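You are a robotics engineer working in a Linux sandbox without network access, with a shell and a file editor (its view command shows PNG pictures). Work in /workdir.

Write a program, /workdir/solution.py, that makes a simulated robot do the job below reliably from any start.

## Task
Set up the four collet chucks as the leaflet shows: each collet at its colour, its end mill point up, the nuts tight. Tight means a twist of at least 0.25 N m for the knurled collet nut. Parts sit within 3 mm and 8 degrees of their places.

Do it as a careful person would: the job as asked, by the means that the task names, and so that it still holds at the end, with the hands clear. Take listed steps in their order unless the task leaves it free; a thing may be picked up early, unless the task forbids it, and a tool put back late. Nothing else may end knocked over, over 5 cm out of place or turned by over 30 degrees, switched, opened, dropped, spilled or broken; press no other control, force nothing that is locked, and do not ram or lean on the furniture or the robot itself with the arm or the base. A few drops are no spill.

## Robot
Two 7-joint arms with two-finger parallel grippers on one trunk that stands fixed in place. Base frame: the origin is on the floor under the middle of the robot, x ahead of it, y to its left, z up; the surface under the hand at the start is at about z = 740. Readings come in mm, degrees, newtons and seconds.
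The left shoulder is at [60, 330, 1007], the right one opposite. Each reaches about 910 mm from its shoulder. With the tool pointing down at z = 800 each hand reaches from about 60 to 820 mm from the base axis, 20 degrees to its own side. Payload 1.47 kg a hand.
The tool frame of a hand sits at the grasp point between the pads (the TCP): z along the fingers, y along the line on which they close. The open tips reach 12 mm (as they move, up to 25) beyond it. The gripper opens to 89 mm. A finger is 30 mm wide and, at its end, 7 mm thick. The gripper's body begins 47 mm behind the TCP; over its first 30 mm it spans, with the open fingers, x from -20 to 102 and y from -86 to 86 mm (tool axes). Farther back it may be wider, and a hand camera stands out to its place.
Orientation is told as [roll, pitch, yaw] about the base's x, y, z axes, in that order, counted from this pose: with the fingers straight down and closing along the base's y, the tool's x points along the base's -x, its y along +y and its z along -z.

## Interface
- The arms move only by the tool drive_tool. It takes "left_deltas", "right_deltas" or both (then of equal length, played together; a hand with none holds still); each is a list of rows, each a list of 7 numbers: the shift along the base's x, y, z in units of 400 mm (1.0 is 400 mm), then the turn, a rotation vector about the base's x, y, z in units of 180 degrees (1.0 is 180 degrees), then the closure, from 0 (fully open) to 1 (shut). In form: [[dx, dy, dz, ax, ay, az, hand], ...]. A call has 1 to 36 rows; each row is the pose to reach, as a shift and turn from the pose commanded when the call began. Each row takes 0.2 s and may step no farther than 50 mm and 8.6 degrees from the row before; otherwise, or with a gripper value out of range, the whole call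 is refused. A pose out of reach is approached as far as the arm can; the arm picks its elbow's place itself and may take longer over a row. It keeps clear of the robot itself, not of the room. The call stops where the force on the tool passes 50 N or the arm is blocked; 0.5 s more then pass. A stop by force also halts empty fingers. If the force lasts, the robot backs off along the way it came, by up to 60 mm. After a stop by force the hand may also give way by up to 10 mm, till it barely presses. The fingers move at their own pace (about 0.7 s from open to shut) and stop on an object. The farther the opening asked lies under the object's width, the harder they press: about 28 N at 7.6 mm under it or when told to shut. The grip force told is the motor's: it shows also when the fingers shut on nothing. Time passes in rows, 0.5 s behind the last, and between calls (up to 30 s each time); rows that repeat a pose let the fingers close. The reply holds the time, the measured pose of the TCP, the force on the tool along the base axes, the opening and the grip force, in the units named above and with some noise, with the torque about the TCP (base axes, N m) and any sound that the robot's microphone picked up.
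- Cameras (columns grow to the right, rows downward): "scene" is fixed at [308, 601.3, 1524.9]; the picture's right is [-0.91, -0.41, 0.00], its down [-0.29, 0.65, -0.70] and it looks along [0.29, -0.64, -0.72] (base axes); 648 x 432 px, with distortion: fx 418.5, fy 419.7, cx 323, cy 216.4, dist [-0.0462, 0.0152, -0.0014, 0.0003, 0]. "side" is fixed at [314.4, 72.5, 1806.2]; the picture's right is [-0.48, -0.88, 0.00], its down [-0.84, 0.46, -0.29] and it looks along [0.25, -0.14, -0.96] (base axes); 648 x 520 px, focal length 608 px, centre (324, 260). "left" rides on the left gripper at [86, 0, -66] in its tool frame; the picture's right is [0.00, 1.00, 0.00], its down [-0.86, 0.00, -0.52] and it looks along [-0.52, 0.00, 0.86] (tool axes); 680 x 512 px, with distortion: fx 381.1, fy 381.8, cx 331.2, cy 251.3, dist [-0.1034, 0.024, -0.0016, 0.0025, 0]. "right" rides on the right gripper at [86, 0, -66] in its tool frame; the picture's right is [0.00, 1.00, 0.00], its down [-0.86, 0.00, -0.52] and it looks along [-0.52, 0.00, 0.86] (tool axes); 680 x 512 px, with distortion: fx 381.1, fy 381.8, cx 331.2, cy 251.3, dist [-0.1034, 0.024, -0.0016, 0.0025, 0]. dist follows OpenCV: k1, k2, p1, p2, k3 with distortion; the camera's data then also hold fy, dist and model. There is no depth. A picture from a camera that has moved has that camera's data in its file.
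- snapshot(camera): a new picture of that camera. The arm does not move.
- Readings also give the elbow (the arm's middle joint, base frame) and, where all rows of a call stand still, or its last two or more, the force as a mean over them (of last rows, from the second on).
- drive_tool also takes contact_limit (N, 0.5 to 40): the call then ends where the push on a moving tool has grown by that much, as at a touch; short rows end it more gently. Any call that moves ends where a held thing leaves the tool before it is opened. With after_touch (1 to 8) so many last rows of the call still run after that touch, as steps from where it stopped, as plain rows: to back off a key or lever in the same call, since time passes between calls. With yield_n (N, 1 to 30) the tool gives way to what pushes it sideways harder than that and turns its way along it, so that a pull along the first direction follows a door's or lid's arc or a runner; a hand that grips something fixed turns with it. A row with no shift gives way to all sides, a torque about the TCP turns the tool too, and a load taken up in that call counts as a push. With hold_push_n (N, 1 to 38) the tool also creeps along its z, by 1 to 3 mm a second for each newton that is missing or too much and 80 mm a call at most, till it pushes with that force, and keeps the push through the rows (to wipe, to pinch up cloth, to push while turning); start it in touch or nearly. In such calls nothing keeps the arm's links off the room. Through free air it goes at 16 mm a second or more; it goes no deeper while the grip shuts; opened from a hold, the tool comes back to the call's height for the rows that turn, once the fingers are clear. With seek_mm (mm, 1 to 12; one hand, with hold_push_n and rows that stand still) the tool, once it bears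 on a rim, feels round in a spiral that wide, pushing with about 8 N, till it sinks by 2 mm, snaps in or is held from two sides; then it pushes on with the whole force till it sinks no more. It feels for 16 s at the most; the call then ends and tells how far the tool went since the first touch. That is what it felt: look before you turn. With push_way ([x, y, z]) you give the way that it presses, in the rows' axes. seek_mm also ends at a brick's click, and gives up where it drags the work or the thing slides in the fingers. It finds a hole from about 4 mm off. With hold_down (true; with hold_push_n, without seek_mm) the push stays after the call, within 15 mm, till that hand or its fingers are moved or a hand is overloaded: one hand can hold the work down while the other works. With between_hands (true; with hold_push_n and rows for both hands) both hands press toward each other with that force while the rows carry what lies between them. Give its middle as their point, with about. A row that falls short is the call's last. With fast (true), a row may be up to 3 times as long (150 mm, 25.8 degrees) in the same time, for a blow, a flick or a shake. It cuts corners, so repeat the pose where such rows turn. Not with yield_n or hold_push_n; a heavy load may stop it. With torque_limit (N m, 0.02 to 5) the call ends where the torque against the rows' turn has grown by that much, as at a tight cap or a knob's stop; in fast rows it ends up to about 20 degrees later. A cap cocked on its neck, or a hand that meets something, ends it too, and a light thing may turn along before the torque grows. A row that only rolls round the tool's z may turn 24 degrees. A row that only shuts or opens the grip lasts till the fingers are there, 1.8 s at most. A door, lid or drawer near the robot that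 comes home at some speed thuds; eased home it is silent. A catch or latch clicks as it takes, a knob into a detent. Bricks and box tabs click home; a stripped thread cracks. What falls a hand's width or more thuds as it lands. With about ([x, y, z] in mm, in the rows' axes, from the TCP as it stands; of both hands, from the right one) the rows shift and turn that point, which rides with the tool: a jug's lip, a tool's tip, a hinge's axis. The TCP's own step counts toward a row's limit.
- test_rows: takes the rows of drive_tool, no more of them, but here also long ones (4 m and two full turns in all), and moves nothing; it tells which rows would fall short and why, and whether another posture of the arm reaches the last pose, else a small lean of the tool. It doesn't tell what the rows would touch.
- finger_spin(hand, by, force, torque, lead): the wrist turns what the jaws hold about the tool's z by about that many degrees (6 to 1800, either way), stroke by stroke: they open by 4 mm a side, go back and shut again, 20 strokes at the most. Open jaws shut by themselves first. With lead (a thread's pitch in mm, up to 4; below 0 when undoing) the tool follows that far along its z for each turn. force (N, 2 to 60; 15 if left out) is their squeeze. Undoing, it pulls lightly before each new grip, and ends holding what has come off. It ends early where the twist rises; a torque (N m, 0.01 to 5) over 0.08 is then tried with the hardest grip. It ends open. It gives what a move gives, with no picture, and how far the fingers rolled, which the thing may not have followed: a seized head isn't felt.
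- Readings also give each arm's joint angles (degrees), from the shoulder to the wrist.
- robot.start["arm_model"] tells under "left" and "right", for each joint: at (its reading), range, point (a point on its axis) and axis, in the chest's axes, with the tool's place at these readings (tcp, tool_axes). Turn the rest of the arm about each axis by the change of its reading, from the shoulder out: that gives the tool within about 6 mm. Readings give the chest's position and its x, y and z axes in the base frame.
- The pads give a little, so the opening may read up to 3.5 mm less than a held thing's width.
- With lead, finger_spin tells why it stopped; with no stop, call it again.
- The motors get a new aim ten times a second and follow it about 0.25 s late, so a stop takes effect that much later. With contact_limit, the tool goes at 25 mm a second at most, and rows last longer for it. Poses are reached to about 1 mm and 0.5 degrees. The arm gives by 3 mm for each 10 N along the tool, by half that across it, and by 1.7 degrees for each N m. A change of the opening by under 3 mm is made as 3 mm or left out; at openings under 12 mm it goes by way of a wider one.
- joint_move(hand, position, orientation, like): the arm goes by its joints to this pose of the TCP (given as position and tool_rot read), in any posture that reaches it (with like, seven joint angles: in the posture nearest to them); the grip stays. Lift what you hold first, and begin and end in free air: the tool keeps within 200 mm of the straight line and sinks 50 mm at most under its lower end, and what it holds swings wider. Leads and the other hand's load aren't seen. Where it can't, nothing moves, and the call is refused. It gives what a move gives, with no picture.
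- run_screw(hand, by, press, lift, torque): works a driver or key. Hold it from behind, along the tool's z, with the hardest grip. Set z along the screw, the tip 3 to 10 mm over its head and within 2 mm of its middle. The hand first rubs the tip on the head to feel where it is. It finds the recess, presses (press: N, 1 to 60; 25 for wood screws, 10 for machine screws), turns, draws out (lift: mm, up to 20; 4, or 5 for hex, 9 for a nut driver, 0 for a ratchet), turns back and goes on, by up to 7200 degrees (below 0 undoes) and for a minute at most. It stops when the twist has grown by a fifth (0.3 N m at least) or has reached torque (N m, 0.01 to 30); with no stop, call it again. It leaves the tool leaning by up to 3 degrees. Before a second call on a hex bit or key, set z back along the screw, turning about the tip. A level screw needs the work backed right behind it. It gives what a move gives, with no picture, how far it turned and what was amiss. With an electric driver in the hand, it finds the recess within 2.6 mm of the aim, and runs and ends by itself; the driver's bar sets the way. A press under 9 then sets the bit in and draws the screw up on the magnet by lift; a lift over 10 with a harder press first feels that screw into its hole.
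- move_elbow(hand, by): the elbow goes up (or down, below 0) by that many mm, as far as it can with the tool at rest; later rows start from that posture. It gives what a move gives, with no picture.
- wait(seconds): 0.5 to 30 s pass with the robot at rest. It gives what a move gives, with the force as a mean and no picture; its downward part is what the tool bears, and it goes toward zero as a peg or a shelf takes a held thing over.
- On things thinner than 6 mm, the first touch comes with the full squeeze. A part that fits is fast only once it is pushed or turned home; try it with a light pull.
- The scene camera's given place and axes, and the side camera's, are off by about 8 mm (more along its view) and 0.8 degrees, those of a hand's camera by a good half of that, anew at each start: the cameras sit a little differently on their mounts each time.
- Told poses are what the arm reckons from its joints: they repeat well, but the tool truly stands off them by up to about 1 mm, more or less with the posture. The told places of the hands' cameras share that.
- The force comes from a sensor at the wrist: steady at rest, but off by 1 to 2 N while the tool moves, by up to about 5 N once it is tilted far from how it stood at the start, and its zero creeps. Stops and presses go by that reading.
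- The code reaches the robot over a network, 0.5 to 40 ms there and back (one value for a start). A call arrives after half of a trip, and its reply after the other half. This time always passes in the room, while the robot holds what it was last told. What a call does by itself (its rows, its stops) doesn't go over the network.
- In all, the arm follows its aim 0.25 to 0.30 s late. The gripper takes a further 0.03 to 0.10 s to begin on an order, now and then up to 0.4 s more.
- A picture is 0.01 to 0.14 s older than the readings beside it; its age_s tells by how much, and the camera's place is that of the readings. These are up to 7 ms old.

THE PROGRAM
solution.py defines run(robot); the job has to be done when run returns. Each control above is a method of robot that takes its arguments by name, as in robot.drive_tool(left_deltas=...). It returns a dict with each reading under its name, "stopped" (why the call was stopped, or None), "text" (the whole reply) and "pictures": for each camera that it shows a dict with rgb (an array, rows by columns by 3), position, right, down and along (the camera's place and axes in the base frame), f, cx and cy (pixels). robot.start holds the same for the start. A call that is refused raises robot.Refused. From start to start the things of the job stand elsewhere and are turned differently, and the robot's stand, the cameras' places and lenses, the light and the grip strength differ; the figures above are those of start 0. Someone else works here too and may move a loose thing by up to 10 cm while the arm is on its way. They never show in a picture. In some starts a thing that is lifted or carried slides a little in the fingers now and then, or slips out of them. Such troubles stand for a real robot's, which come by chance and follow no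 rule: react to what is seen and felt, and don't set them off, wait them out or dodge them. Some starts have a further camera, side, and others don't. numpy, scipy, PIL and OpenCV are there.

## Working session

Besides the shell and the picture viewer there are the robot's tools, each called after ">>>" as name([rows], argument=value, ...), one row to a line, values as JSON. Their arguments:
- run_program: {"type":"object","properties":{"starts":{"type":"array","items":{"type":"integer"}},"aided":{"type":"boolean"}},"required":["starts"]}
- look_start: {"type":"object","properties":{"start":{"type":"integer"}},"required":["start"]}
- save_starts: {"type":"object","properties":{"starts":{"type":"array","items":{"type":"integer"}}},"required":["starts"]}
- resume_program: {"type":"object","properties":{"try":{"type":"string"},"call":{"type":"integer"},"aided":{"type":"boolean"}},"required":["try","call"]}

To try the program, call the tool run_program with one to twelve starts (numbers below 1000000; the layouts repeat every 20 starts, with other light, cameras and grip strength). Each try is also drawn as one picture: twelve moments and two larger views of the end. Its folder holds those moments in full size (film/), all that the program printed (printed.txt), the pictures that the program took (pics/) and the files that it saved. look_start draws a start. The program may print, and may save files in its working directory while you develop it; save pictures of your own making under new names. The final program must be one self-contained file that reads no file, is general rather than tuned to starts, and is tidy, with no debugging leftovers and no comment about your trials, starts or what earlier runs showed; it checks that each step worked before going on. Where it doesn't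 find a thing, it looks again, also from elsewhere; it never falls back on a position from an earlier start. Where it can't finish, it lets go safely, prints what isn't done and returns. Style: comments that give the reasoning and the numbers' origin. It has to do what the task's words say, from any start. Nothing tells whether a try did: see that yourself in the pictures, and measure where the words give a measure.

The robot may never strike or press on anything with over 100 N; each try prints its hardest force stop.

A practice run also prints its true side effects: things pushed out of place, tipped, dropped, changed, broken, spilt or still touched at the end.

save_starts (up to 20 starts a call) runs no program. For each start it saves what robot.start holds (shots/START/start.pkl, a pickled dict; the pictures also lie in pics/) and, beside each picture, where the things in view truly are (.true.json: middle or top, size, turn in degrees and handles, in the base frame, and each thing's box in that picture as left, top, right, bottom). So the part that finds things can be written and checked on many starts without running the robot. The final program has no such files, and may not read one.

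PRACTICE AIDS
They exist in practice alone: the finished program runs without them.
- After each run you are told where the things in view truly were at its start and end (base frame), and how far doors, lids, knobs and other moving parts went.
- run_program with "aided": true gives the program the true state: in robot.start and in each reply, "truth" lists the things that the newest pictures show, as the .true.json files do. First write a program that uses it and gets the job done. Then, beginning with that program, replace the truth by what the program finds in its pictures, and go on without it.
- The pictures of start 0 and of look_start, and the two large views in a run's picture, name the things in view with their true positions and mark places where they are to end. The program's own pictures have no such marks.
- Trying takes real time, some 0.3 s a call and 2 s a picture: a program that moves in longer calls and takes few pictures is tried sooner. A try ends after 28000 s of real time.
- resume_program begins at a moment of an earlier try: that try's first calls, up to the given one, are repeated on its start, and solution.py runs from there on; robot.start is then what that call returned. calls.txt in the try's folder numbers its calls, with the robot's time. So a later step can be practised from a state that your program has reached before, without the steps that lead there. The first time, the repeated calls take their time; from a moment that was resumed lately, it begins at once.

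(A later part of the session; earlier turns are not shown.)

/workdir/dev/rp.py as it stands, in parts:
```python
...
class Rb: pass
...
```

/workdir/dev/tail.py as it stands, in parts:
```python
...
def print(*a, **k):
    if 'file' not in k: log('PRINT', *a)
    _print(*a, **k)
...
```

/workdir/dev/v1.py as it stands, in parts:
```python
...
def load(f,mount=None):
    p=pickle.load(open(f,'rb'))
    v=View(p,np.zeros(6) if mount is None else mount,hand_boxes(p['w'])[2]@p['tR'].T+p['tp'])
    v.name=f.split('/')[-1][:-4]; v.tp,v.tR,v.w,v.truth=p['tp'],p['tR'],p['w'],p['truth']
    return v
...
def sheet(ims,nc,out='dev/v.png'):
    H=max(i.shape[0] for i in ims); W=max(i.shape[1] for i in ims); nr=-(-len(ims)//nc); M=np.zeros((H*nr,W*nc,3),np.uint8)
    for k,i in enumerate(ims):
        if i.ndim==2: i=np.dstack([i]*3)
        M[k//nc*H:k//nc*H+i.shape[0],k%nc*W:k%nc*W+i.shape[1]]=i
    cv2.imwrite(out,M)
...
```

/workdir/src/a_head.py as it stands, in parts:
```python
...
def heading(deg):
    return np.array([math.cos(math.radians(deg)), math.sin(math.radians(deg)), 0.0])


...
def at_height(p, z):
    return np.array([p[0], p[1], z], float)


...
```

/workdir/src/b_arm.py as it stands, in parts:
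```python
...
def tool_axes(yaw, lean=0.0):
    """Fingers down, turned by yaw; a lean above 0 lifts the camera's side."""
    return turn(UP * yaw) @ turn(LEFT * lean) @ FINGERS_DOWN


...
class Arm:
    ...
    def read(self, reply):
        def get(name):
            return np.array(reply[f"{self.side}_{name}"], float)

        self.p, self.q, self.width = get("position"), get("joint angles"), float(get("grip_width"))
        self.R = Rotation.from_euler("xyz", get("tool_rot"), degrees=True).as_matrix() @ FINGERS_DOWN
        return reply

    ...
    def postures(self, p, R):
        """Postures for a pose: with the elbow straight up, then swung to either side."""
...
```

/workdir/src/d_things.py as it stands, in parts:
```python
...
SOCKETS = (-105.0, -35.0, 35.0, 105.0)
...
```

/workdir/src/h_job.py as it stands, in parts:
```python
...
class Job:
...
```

```bash
cd /workdir && cut -c1-230 runs/015_start3/log.txt | head -120; tail -1 runs/015_start3/log.txt
```

```text
   0    0.0  survey 0
   0    0.0   park right
  16   21.9   park left
  28   34.1   posture off [ 25.  -0. -25.  -0.  -0.   1.  -0.] [  6.  -1.   0. 135. -75.  51. 111.]
  37   42.6   locate = 0.49 block[615.7  76.5 333.2] 
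  37   42.6   locate = 0.34 tray[ 639.8 -230.3   88.9] 
  37   42.6   locate = 0.53 rack[611.8 385.5  98.5] 
  37   42.6   measure = None [ 256. -520.] [950. 704.] 
  37   42.6   calibrate right
  48   56.2    locate = 0.36 block[615.8  74.5 333.1] 
  48   56.2    calibrate = 0.91  
  48   56.2    = None [-6.1 -3.5  2.2  0.1 -0.2  0.2] block[609.   76.8 332.8] true[([609.0, 77.0, 774.0], -27.0)] cpu1.1
  48   56.2   calibrate left
  48   56.2    park right
  61   73.2    locate = 0.17 block[608.2  76.4 336.2] 
  61   73.2    calibrate = 0.94  
  61   73.2    = None [ 2.8  4.8  0.9 -0.2 -0.   0.2] block[609.1  76.8 333. ] true[([609.0, 77.0, 774.0], -27.0)] cpu1.1
  61   73.2   locate = 0.69 block[609.4  76.7 333.1] 
  61   73.2   locate = 0.59 tray[ 642.7 -223.7   90.8] 
  61   73.2   locate = 0.60 rack[608.7 379.   98.5] 
  61   73.2   park left
  71   90.6   take_stock = None <nut [ 508.9 -362.9  751. ] t0 s0.84> <yellow collet [ 666.  -453.4  757. ] t0 s0.81> <nut [ 523.4 -292.8  751. ] t0 s0.77> <chuck [512.3 303.7 792. ] t0 s0.61> | weakest 0.54 missing {} cpu5.8
  71   90.6  drag right [c3.7 [609.4  76.7 780. ] z[  0   0 -10] q[  36   50    0   59    0   71 -117]] [501.4 100.7 333.1]
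  74  103.9   track = 0.95 block[608.6  77.4 332.8] 
  77  108.4   close_on = None w69.9 off[ 0.4  0.1 -0.5] 
  82  117.6   calibrate right
  92  131.2    locate = 0.95 block[537.8  78.5 332.3] 
  92  131.2    calibrate = 0.98  
  92  131.2    = None [-6.6 -2.9  2.6  0.2 -0.1 -0.3] block[538.   78.8 332.8] true[([538.0, 79.0, 774.0], -27.0)] cpu1.1
  92  131.2   calibrate left
  92  131.2    park right
 105  149.1    locate = 0.86 block[538.3  78.3 332.5] 
 105  149.1    calibrate = 0.87  
 105  149.1    = None [ 2.5  5.3  0.8 -0.1  0.   0.1] block[538.3  78.3 332.7] true[([538.0, 79.0, 774.0], -27.0)] cpu1.2
 105  149.1  advance chuck 0
 105  149.1   plan <chuck [641.7 424.4 808. ] t0 s0.74!> 0
 105  149.1    = (left [c0.4 [641.7 424.4 850.6] z[  0   0 -10] q[-9 26  0 93  0 61 69]] G(chuck foot[-0.  -0.  94.6] ax[  0.    0.  -57.3] o52))  cpu1.7
 105  149.1   take left [c0.4 [641.7 424.4 850.6] z[  0   0 -10] q[-9 26  0 93  0 61 69]] G(chuck foot[-0.  -0.  94.6] ax[  0.    0.  -57.3] o52)
 108  154.6    track = 0.69 rack[608.6 378.1  98.7] 
 108  154.6    confirm 0.61 [-0.1  0.1  0. ]  err[ 0.3 -1.3  0. ] T0
 111  159.4    close_on = None w31.5 off[ 0.2  0.1 -0.5] 
 112  161.3   put_in left 0
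 115  166.1    lower left 0 [c0.5 [445.1 126.4 848.1] z[  0   0 -10] q[ 28  -3   0 129   0  54 -30]]
 116  166.1     check_hold = None G(chuck foot[ 0.3  0.  94.6] ax[ -0.4  -0.  -57.3] o52) err[ 0.   0.7 -0.3] T0 
 116  166.1     track = 0.89 block[538.2  79.3 332.9] 
 118  170.6     drive_tool {'contact_limit': 6.0} [444.4, 127.1, 853.9] F [-0.2, 0.0, -5.2] M [0.0, -0.05, 0.01] w 31.5 l changed by as much as was asked; the commanded pose now lies on the row's line, as far along as the tool got
 118  170.6     = True  
 119  178.4     drive_tool {'hold_push_n': 5, 'torque_limit': 0.25} [444.9, 127.1, 853.8] F [1.0, -0.6, -0.6] M [0.06, -0.13, -0.03] w 31.5 None  
 120  180.0     drive_tool {'hold_push_n': 5, 'torque_limit': 0.25} [444.3, 127.1, 851.6] F [0.2, -0.4, -5.3] M [0.01, -0.09, 0.02] w 31.3 stopped in row 6 (left hand): the torque grew by the amount asked; the commanded pose is no
 121  181.7     drive_tool {'hold_push_n': 6} [444.5, 127.0, 849.1] F [-1.6, 0.0, 2.3] M [0.05, -0.02, 0.47] w 31.5 None  
 121  181.7    find_keys = None proud 0.5 q[ 28.   4.  -1. 134.   0.  43.  71.] 
 123  184.5    let_go = <chuck [444.3 126.8 806.5] t0 s0.00>  
 124  184.5     track = 0.72 block[537.8  77.5 332.6] 
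 124  184.5    height_seen = 0.01 mark 0.60 err[-0.4 -1.2  0. ] T0 
 124  184.5  advance chuck 1
 124  184.5   plan <chuck [562.3 411.6 808. ] t0 s0.73!> 1
 124  184.5    = (left [c0.4 [562.3 411.6 850.6] z[  0   0 -10] q[ -9  11   0 114   0  54  69]] G(chuck foot[-0.  -0.  94.6] ax[  0.    0.  -57.3] o52))  cpu1.1
 124  184.5   take left [c0.4 [562.3 411.6 850.6] z[  0   0 -10] q[ -9  11   0 114   0  54  69]] G(chuck foot[-0.  -0.  94.6] ax[  0.    0.  -57.3] o52)
 128  188.9    track = 0.64 rack[608.2 378.5  98.5] 
 128  188.9    confirm 0.61 [-0.1 -0.   0. ]  err[-0.1 -0.9  0. ] T0
 131  193.2    close_on = None w31.5 off[-0.3 -0.2  0.2] 
 132  195.2   put_in left 1
 134  199.0    lower left 1 [c0.5 [506.6  93.8 848.8] z[  0   0 -10] q[ 28   9   0 113   0  57 -30]]
 135  199.0     check_hold = None G(chuck foot[ 0.4 -0.  94.8] ax[ -0.3  -0.  -57.3] o52) err[-0.8  0.2 -0.3] T0 
 135  199.0     track = 0.88 block[538.1  78.7 332.7] 
 137  203.7     drive_tool {'contact_limit': 6.0} [507.9, 94.8, 854.8] F [-0.4, -0.2, -2.5] M [-0.03, -0.08, 0.01] w 31.5 l changed by as much as was asked; the commanded pose now lies on the row's line, as far along as the tool g
 137  203.7     = True  
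 138  205.5     drive_tool {'hold_push_n': 5, 'torque_limit': 0.25} [506.1, 95.5, 850.9] F [0.3, -0.5, -5.1] M [0.04, -0.07, -0.02] w 31.5 stopped in row 7 (left hand): the torque grew by the amount asked; the commanded pose is no
 139  207.2     drive_tool {'hold_push_n': 6} [506.6, 95.3, 848.7] F [-1.9, 0.2, 1.2] M [0.07, 0.03, 0.38] w 31.5 None  
 139  207.2    find_keys = None proud -0.1 q[ 28.  15.  -0. 118.   0.  46. -19.] 
 141  209.6    let_go = <chuck [506.6  95.3 805.9] t0 s0.00>  
 142  209.6     track = 0.90 block[537.9  79.3 332.9] 
 142  209.6    height_seen = 0.07 mark 0.51 err[-0.2  0.2  0.1] T0 
 142  209.6  advance chuck 2
 142  209.6   plan <chuck [653.1 344.6 808. ] t0 s0.69!> 2
 142  209.6    = (left [c0.4 [653.1 344.6 850.6] z[  0   0 -10] q[-1 27  0 92  0 61 62]] G(chuck foot[-0.  -0.  94.6] ax[  0.    0.  -57.3] o52))  
 142  209.6   take left [c0.4 [653.1 344.6 850.6] z[  0   0 -10] q[-1 27  0 92  0 61 62]] G(chuck foot[-0.  -0.  94.6] ax[  0.    0.  -57.3] o52)
 146  214.3    track = 0.53 rack[608.3 378.5  99.3] 
 146  214.3    confirm 0.60 [-1.1 -0.6  0. ]  err[-0.5 -1.4  0. ] T0
 149  219.2    close_on = None w31.3 off[-0.2 -0.6 -0.3] 
 150  221.2   put_in left 2
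 152  224.8    lower left 2 [c0.5 [568.7  63.8 848.3] z[  0   0 -10] q[ 28  22   0  96   0  62 -30]]
 153  224.8     check_hold = None G(chuck foot[ 1.5  0.  94.9] ax[ -0.6   0.  -57.3] o52) err[-0.3  0.8 -0.4] T0 
 153  224.8     track = 0.90 block[537.9  78.9 332.9] 
 155  229.4     drive_tool {'contact_limit': 6.0} [568.9, 64.0, 854.2] F [0.0, -0.7, -4.5] M [0.09, -0.04, 0.0] w 31.3 l changed by as much as was asked; the commanded pose now lies on the row's line, as far along as the tool got 
 155  229.4     = True  
 156  237.2     drive_tool {'hold_push_n': 5, 'torque_limit': 0.25} [568.6, 62.6, 853.8] F [-1.6, -2.7, -0.1] M [-0.02, -0.09, -0.02] w 31.3 None  
 157  244.5     drive_tool {'hold_push_n': 5, 'torque_limit': 0.25} [569.3, 63.7, 852.1] F [0.2, -1.0, -5.1] M [0.01, -0.14, -0.03] w 31.5 stopped in row 34 (left hand): the torque grew by the amount asked; the commanded pose is n
 158  246.3     drive_tool {'hold_push_n': 6} [570.0, 62.1, 848.4] F [-2.9, -1.6, 0.5] M [0.06, -0.11, 0.04] w 31.5 None  
 158  246.3    find_keys = None proud -0.5 q[ 50.  30. -26. 100.  16.  53. 135.] 
 160  248.6    let_go = <chuck [569.7  62.4 805.5] t0 s0.00>  
 161  248.6     track = 0.79 block[538.2  77.7 332.8] 
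 161  248.6    height_seen = -0.12 mark 0.50 err[ 0.3 -1.3 -0.1] T0 
 161  248.6  advance chuck 3
 161  248.6   inspect <chuck [512.3 303.7 792. ] t0 s0.61>
 170  266.1    take_stock = None <nut [ 508.9 -362.9  751. ] t0 s0.84> <yellow collet [ 666.  -453.4  757. ] t0 s0.81> <nut [ 523.4 -292.8  751. ] t0 s0.77> <chuck [512.1 303.9 792. ] t0 s0.59> | weakest 0.54 missing {} 
 170  266.1  advance chuck 3
 170  266.1   plan <chuck [512.1 303.9 792. ] t0 s0.59!> 3
 170  266.1    = (left [c0.4 [512.1 303.9 834.6] z[  0   0 -10] q[  3   3   0 128   0  49  67]] G(chuck foot[-0.  -0.  94.6] ax[  0.    0.  -57.3] o52))  
 170  266.1   take left [c0.4 [512.1 303.9 834.6] z[  0   0 -10] q[  3   3   0 128   0  49  67]] G(chuck foot[-0.  -0.  94.6] ax[  0.    0.  -57.3] o52)
 173  269.4    confirm 0.53 [-0.6 -0.4  0. ]  err[-0.5 -0.5  0. ] T0
 176  274.5    close_on = None w31.3 off[ 0.  -0.3  0.3] 
 177  275.7   put_in left 3
 181  281.2    lower left 3 [c0.5 [631.5  30.  848.9] z[  0   0 -10] q[ 28  37   0  72   0  70 -30]]
 182  281.2     check_hold = None G(chuck foot[ 0.   0.  95.1] ax[ -0.1   0.  -57.3] o52) err[-0.3  0.8 -0. ] T0 
 182  281.2     track = 0.87 block[538.   78.5 332.8] 
 184  285.9     drive_tool {'contact_limit': 6.0} [631.7, 30.3, 854.5] F [-0.3, -0.2, -3.4] M [0.04, -0.01, 0.0] w 31.3 l changed by as much as was asked; the commanded pose now lies on the row's line, as far along as the tool got
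 184  285.9     = True  
 185  292.1     drive_tool {'hold_push_n': 5, 'torque_limit': 0.25} [631.4, 30.9, 851.8] F [0.3, -0.9, -4.2] M [0.01, -0.11, 0.03] w 31.5 stopped in row 29 (left hand): the torque grew by the amount asked; the commanded pose is no
 186  293.9     drive_tool {'hold_push_n': 6} [631.1, 30.8, 848.6] F [-1.8, -0.2, 2.4] M [-0.08, -0.04, 0.33] w 31.3 None  
 186  293.9    find_keys = None proud -0.5 q[ 36.  42. -11.  78.   9.  61.  34.] 
 188  296.6    let_go = <chuck [631.   30.6 805.5] t0 s0.00>  
 189  296.6     track = 0.78 block[537.5  78.8 332.6] 
 189  296.6    height_seen = 0.16 mark 0.54 err[-0.2 -0.4  0.2] T0 
 189  296.6  advance collet 0
 189  296.6   plan <red collet [ 644.3 -189.3  763. ] t0 s0.88!> 0
 189  296.6    = (right [c0.4 [ 644.3 -189.3  792.4] z[  0   0 -10] q[ 14  32   0  93   0  54 -35]] G(red collet foot[-0.  -0.  46.4] ax[  0.    0.  -57.3] o45.4))  
 189  296.6   take right [c0.4 [ 644.3 -189.3  792.4] z[  0   0 -10] q[ 14  32   0  93   0  54 -35]] G(red collet foot[-0.  -0.  46.4] ax[  0.    0.  -57.3] o45.4)
 189  296.6    park left
 196  307.0    track = 0.84 tray[ 641.8 -223.4   90.8] 
 466 1037.9  END real 1419 cpu 52 MB 344 pictures 103
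```

```bash
cd /workdir && cat > /tmp/a.py <<'EOF'
exec(open('dev/rp.py').read())
import json
r=Rb(); r.start=pickle.load(open('runs/014_start1/start.pk','rb')); J=Job(r)
print(json.load(open('shots/3/pics/000_scene.true.json')).__class__)
for k in range(20):
    T=[]
    for f in glob.glob(f'shots/{k}/pics/*true.json'):
        t=json.load(open(f)); T+= t if isinstance(t,list) else t.get('things',[])
    b=[t for t in T if 'block' in t['name']][0]
    if k==0: print(b)
    c=np.array(b['centre'][:2]); u=heading(b['yaw'])[:2]
    D=np.array([[np.linalg.norm(c+s*u-a.shoulder[:2]) for s in SOCKETS] for a in J.arms])
    print(k,c,b['yaw'],'L',D[0].round(),'R',D[1].round(),'near',D.min(0).max().round(),'far',D.max().round())
# upright reach
for z in (850,880,950):
  for a in J.arms:
    print(z,a.side,max(d for d in range(600,760,2) if any(True for yaw in range(0,360,15) for q in a.postures(at_height(a.shoulder+d*heading(a.sense*25),z),tool_axes(yaw)))))
EOF
python3 /tmp/a.py; grep -n "finger_spin\|tighten\|height_seen\|PRINT" runs/015_start3/log.txt | cut -c1-250 | tail -32
```

```text
<class 'dict'>
{'name': 'setting block', 'centre': [551.0, 27.0, 774.0], 'size': [304.0, 110.0, 68.0], 'yaw': -52.0, 'tilt': 0, 'foot_top_z': [740.0, 808.0], 'box': [211, 224, 340, 386]}
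0 [551.  27.] -52.0 L [480. 544. 610. 676.] R [612. 607. 609. 620.] near 620.0 far 676.0
1 [577.  85.] -62.0 L [492. 544. 601. 659.] R [690. 670. 657. 652.] near 652.0 far 690.0
2 [593.  -4.] -12.0 L [532. 596. 662. 729.] R [553. 600. 651. 705.] near 705.0 far 729.0
3 [609.  77.] -27.0 L [500. 570. 639. 709.] R [644. 669. 700. 736.] near 709.0 far 736.0
4 [564. 112.] -137.0 L [599. 564. 536. 516.] R [775. 705. 635. 565.] near 599.0 far 775.0
5 [567. -40.] -16.0 L [530. 595. 661. 727.] R [516. 560. 609. 662.] near 662.0 far 727.0
6 [645. 131.] -29.0 L [515. 584. 652. 721.] R [711. 732. 759. 791.] near 721.0 far 791.0
7 [601.  29.] -140.0 L [664. 632. 607. 590.] R [754. 684. 615. 545.] near 664.0 far 754.0
8 [558. 158.] 18.0 L [448. 499. 555. 614.] R [605. 666. 729. 793.] near 614.0 far 793.0
9 [604.  92.] -154.0 L [667. 617. 572. 532.] R [792. 723. 654. 586.] near 667.0 far 792.0
10 [561.   6.] 15.0 L [532. 574. 621. 672.] R [505. 570. 636. 703.] near 672.0 far 703.0
11 [ 601. -143.] 3.0 L [647. 694. 744. 797.] R [472. 539. 606. 674.] near 674.0 far 797.0
12 [586.  91.] 10.0 L [495. 549. 607. 667.] R [584. 643. 705. 768.] near 667.0 far 768.0
13 [511. -25.] 6.0 L [504. 549. 600. 653.] R [454. 514. 576. 639.] near 639.0 far 653.0
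14 [597.  43.] -78.0 L [547. 587. 632. 681.] R [701. 668. 641. 621.] near 632.0 far 701.0
15 [668. 117.] 88.0 L [683. 655. 635. 621.] R [694. 733. 777. 824.] near 683.0 far 824.0
16 [508.  36.] -171.0 L [618. 562. 511. 464.] R [671. 609. 549. 491.] near 618.0 far 671.0
17 [514.   4.] 48.0 L [557. 556. 564. 580.] R [461. 529. 598. 667.] near 580.0 far 667.0
18 [569. -74.] -6.0 L [564. 621. 680. 741.] R [485. 541. 600. 661.] near 661.0 far 741.0
19 [606.  -3.] -4.0 L [548. 609. 671. 734.] R [554. 608. 665. 725.] near 725.0 far 734.0
850 left 710
850 right 710
880 left 706
880 right 706
950 left 688
950 right 688
54: 124  184.5    height_seen = 0.01 mark 0.60 err[-0.4 -1.2  0. ] T0 
73: 142  209.6    height_seen = 0.07 mark 0.51 err[-0.2  0.2  0.1] T0 
93: 161  248.6    height_seen = -0.12 mark 0.50 err[ 0.3 -1.3 -0.1] T0 
114: 189  296.6    height_seen = 0.16 mark 0.54 err[-0.2 -0.4  0.2] T0 
131: 209  323.9    height_seen = -0.59 mark 0.64 err[-0.6 -0.3 -0.6] T0 
149: 240  364.0    height_seen = -0.12 mark 0.40 err[-0.  -0.5 -0.1] T0 
165: 256  383.2    height_seen = -0.71 mark 0.50 err[ 0.1 -0.4 -0.7] T0 
181: 273  405.7    height_seen = -0.77 mark 0.52 err[ 0.1 -0.1 -0.8] T0 
198: 290  436.5    height_seen = -2.91 mark 0.36 err[-0.5  0.1 -2.4] T0 
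215: 306  473.9    height_seen = 0.27 mark 0.36 err[-0.4  0.5  0.8] T0 
230: 323  495.4    height_seen = -1.26 mark 0.51 err[-1.2 -0.3 -1.3] T0 
246: 339  514.5    height_seen = 2.67 mark 0.29 err[-0.5 -0.5  3.2] T0 
262: 356  535.5    height_seen = 4.30 mark 0.57 err[-0.9 -0.4  0.3] T0 
264: 356  535.5   tighten 0
267: 363  609.9    finger_spin {'by': 1800} [444.4, 126.8, 877.8] F [-0.1, 0.2, 0.2] M [-0.02, 0.0, 0.01] w 61.2 None 1000.0 [ 58.  29. -10.  92.   6.  59. 159.]
268: 364  633.9    finger_spin {'by': 1800} [443.6, 127.3, 878.1] F [-0.1, 0.1, 0.3] M [0.0, 0.0, 0.01] w 61.2 the twist at the wrist rose to the torque asked for 85.0 [48. 29.  3. 92. -1. 59. 86.]
285: 382  656.2    height_seen = 4.61 mark 0.51 err[-0.3 -0.5  0.6] T0 
287: 382  656.2   tighten 1
290: 390  732.4    finger_spin {'by': 1800} [507.1, 95.2, 878.5] F [0.1, 0.4, 0.1] M [-0.05, 0.03, 0.0] w 63.2 None 1000.0 [ 55.  34. -15.  86.  10.  62. 165.]
291: 391  758.1    finger_spin {'by': 1800} [507.6, 94.9, 878.9] F [0.2, 0.5, 0.0] M [-0.06, 0.04, 0.01] w 62.8 the twist at the wrist rose to the torque asked for 142.0 [43. 34.  1. 85. -1. 62. 79.]
310: 418  795.2    height_seen = 4.23 mark 0.42 err[ 61.5 -32.1   4.2] T0 
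312: 418  795.2   tighten 2
315: 425  868.1    finger_spin {'by': 1800} [568.7, 63.2, 879.5] F [0.2, 0.6, 0.2] M [-0.07, 0.05, 0.0] w 62.1 None 1000.0 [ 50.  40. -18.  75.  12.  66. 159.]
316: 426  892.2    finger_spin {'by': 1800} [568.5, 63.6, 879.3] F [0.2, 0.6, 0.2] M [-0.08, 0.04, 0.0] w 61.2 the twist at the wrist rose to the torque asked for 85.0 [41. 39. -4. 76.  2. 66. 90.]
335: 452  931.1    height_seen = 4.87 mark 0.45 err[-0.1  0.1  0.9] T0 
337: 452  931.1   tighten 3
340: 460 1006.8    finger_spin {'by': 1800} [631.4, 31.4, 877.0] F [0.1, 0.5, 0.1] M [-0.08, 0.03, 0.0] w 63.2 None 1010.0 [ 43.  50. -19.  60.  15.  73. 163.]
341: 461 1031.0    finger_spin {'by': 1800} [630.9, 31.8, 876.8] F [0.2, 0.5, 0.0] M [-0.07, 0.04, -0.01] w 63.2 the twist at the wrist rose to the torque asked for 90.0 [37. 48. -8. 61.  6. 71. 98.]
345: 466 1037.9  PRINT All four chucks are set up.
```

```bash
cd /workdir && grep -n -B12 -A22 "PRINT nut" runs/015_start1/log.txt | cut -c1-220; tail -1 runs/015_start1/log.txt; sed -n 182,246p runs/015_start3/log.txt | grep -v "track\|let_go\|advance\|put_in\|plan <\|take \|= True" | cut -c1-170
```

```text
258- 333  529.4    track = 0.92 block[577.5  86.  298. ] 
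259- 336  534.2    close_on = None w41.4 off[ 0.1 -0.1 -0.5] 
260- 337  598.8    finger_spin {'by': 1800} [528.1, 178.9, 876.8] F [-0.5, 0.2, 0.2] M [-0.01, -0.08, 0.01] w 62.2 None 1010.0 [  -1.   11.   19.  120.   -4.   50. -152.]
261- 338  662.3    finger_spin {'by': 1800} [528.4, 179.4, 876.6] F [-0.7, 0.2, -0.2] M [-0.02, -0.11, 0.0] w 62.9 the twist at the wrist rose to the torque asked for 376.0 [  4.  11.  14. 120.  -2.  50. -80.]
262- 339  663.2    = 4.07  cpu1.2
263- 339  663.2  advance nut 1
264- 339  663.2   plan <nut [ 578.5 -189.8  767. ] t0 s0.78!> 1
265- 339  663.2    = (right [c0.4 [ 578.5 -189.8  782.7] z[  0   0 -10] q[ 15  22   0 111   0  46  12]] G(nut foot[-0.  -0.  26.7] ax[  0.    0.  -57.3] o62))  cpu1.1
266- 339  663.2   take right [c0.4 [ 578.5 -189.8  782.7] z[  0   0 -10] q[ 15  22   0 111   0  46  12]] G(nut foot[-0.  -0.  26.7] ax[  0.    0.  -57.3] o62)
267- 339  663.2    park left
268- 344  672.8    track = 0.99 tray[ 641.7 -224.    90.3] 
269- 344  672.8    confirm 0.03 [2.8 0.8 0. ]  err[-84.4   6.2   0. ] T0
270: 344  672.8  PRINT nut for the yellow socket: the nut isn't where it was; looking again
271- 344  672.8  survey 0
272- 355  685.7   posture off [ 26.   0. -25.  -0.  -1.   1.   0.] [  6.  -1.   0. 135. -75.  51. 111.]
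273- 364  694.4   park right
274- 375  705.7   posture off [ 19.   0. -19.   0.   0.  -0.  -0.] [ -9.   1.   0. 131.  -0.  18.   0.]
275- 382  710.4   locate = 0.70 block[577.2  85.5 297.7] 
276- 382  710.4   locate = 0.82 tray[ 642.  -223.3   90.3] 
277- 382  710.4   locate = 0.60 rack[618.7 370.8  90. ] 
278- 382  710.4   take_stock = None <nut [ 503.3 -230.3  751. ] t0 s0.81> <nut [ 525.5 -388.3  751. ] t0 s0.80> <nut [ 664.6 -196.2  767. ] t0 s0.79> | weakest 9.00 missing {} cpu1.4
279- 382  710.4  advance nut 1
280- 382  710.4   inspect <nut [ 503.3 -230.3  751. ] t0 s0.81>
281- 382  710.4    park left
282- 391  748.9    take_stock = None <nut [ 525.5 -388.3  751. ] t0 s0.80> <nut [ 664.6 -196.2  767. ] t0 s0.79> <nut [ 503.3 -231.3  751. ] t0 s0.75> | weakest 9.00 missing {} 
283- 391  748.9  advance nut 1
284- 391  748.9   plan <nut [ 503.3 -231.3  751. ] t0 s0.75!> 1
285- 391  748.9    = (right [c1.4 [ 503.3 -231.3  766.7] z[  0   0 -10] q[ 13  11   0 131   0  38 -21]] G(nut foot[-0.  -0.  26.7] ax[  0.    0.  -57.3] o62))  cpu1.6
286- 391  748.9   take right [c1.4 [ 503.3 -231.3  766.7] z[  0   0 -10] q[ 13  11   0 131   0  38 -21]] G(nut foot[-0.  -0.  26.7] ax[  0.    0.  -57.3] o62)
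287- 394  754.2    confirm 0.55 [-0.2  0.1  0. ]  err[ 0.1 -0.2  0. ] T0
288- 397  759.4    close_on = None w41.4 off[ 0.1  0.4 -0.2] 
289- 398  760.5   put_in right 1
290- 402  766.8    lower right 1 [c2.1 [560.9 116.7 876.5] z[  0   0 -10] q[ 42  45   0  56   0  79 -46]]
291- 403  766.8     check_hold = None G(nut foot[-0.5  0.  26.3] ax[  0.5   0.  -57.3] o62) err[ 0.1 -0.1 -0.6] T0 
292- 403  766.8     track = 0.79 block[577.4  85.2 297.5] 
 489 1178.4  END real 1670 cpu 93 MB 345 pictures 109
 273  405.7    = (right [c0.5 [ 703.8 -257.4  805.7] z[  0   0 -10] q[  6  41   0  76   0  62 -72]] G(red mill foot[-0.  -0.  59.7] ax[  0.    0.  -57.3] o26))  cpu4.8
 276  414.6    confirm 0.50 [ 0.6 -0.1  0. ]  err[-0.6  0.3  0.5] T0
 279  419.1    close_on = None w6.0 off[ 0.  -0.5 -0.2] 
 283  426.9    lower right 0 [c5.5 [444.2 126.6 892.5] z[  0   0 -10] q[ 50  25   0  87   0  67 -13]]
 284  426.9     check_hold = None G(red mill foot[-1.  -0.  60.5] ax[  1.8   0.  -57.3] o26) err[-1.1 -0.6 -1.4] T0 
 286  429.5     drive_tool {'contact_limit': 3.0} [444.1, 126.0, 925.6] F [0.2, -0.1, 0.2] M [0.03, 0.02, 0.0] w 6.0 l changed by as much as was asked; the commanded pose
 287  434.6     drive_tool {'hold_push_n': 5, 'seek_mm': 4} [444.3, 126.0, 892.0] F [0.0, 0.0, 0.6] M [0.0, 0.02, 0.01] w 6.0 3 (right hand): it sank and bears again, or 
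 290  436.5    height_seen = -2.91 mark 0.36 err[-0.5  0.1 -2.4] T0 
 290  436.5    = (right [c0.5 [ 702.7 -121.   811.8] z[  0   0 -10] q[ 18  48   0  64   0  68 -60]] G(yellow mill foot[-0.  -0.  65.8] ax[  0.    0.  -57.3] o28))  
 293  440.2    confirm 0.55 [-0.4  0.1  0. ]  err[-0.3  0.2  0.5] T0
 296  445.0    close_on = None w8.1 off[0.2 0.1 0. ] 
 299  449.2    lower right 1 [c2.6 [506.8  95.2 898.8] z[  0   0 -10] q[ 44  30   0  79   0  71 -19]]
 300  449.2     check_hold = None G(yellow mill foot[-0.7  0.  65.8] ax[  0.7  -0.  -57.3] o28) err[-0.2  0.  -0.5] T0 
 302  451.7     drive_tool {'contact_limit': 3.0} [506.7, 94.8, 930.9] F [0.2, -0.3, -0.2] M [0.02, 0.06, 0.01] w 8.1 l changed by as much as was asked; the commanded pos
 303  471.5     drive_tool {'hold_push_n': 5, 'seek_mm': 4} [508.5, 93.3, 897.3] F [-3.8, 5.8, 4.4] M [0.31, 0.2, 0.01] w 8.1 None  
 306  473.9    height_seen = 0.27 mark 0.36 err[-0.4  0.5  0.8] T0 
 306  473.9    = (right [c1.4 [ 705.1 -324.2  820.9] z[  0   0 -10] q[  0  40   0  76   0  64 -48]] G(green mill foot[-0.  -0.  74.9] ax[  0.    0.  -57.3] o30))  
 310  478.9    confirm 0.56 [ 0.4 -0.4  0. ]  err[-1.3 -0.1  0. ] T0
 313  483.6    close_on = None w9.9 off[ 0.3 -0.2 -0.2] 
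 317  490.0    lower right 2 [c0.2 [568.9  62.5 907.7] z[  0   0 -10] q[ 38  36   0  68   0  76 -25]]
 318  490.0     check_hold = None G(green mill foot[ 0.4 -0.  76.2] ax[ -0.2  -0.  -57.3] o30) err[-0.4  0.  -1.2] T0 
 323  495.4    height_seen = -1.26 mark 0.51 err[-1.2 -0.3 -1.3] T0 
 323  495.4    = (right [c0.4 [ 701. -192.  835.] z[  2   2 -10] q[ 10  32   0  90  13  47 -47]] G(blue mill foot[-19.8  -0.   86.8] ax[ 14.8   0.  -55.3] o32))  
 327  499.1    confirm 0.36 [-0.2  0.2  0. ]  err[-0.6  0.1  0.5] T0
 330  503.9    close_on = None w12.0 off[-0.6  0.5  0. ] 
 333  508.3    lower right 3 [c0.3 [629.5  27.6 922. ] z[  1   2 -10] q[ 30  31   0  78   9  59 -37]]
 334  508.3     check_hold = None G(blue mill foot[-19.8   0.   86.8] ax[ 14.9  -0.  -55.3] o32) err[-0.3  0.1  0.1] T0 
 336  512.2     drive_tool {'contact_limit': 3.0} [629.9, 27.4, 921.8] F [-0.5, 0.3, 0.5] M [0.08, 0.01, 0.01] w 12.0 l changed by as much as was asked; the commanded pos
 339  514.5    height_seen = 2.67 mark 0.29 err[-0.5 -0.5  3.2] T0 
```

```bash
cd /workdir && python3 -c "
exec(open('dev/rp.py').read())
ims=[]
for k,box in ((4,(60,70,310,300)),(13,(70,80,310,310))):
    im=cv2.imread(f'shots/{k}/pics/000_scene.png')[box[1]:box[3],box[0]:box[2]]
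    ims.append(cv2.resize(im,None,fx=3,fy=3,interpolation=cv2.INTER_CUBIC))
sheet(ims,2)"; ls runs/0*/pics 2>/dev/null | head -3; ls dev/*.png | head -30
```

```text
runs/015_start1/pics:
000_left.json
000_left.png
dev/m0.png
dev/m1.png
dev/m2.png
dev/m3.png
dev/m4.png
dev/v.png
dev/v2.png
```

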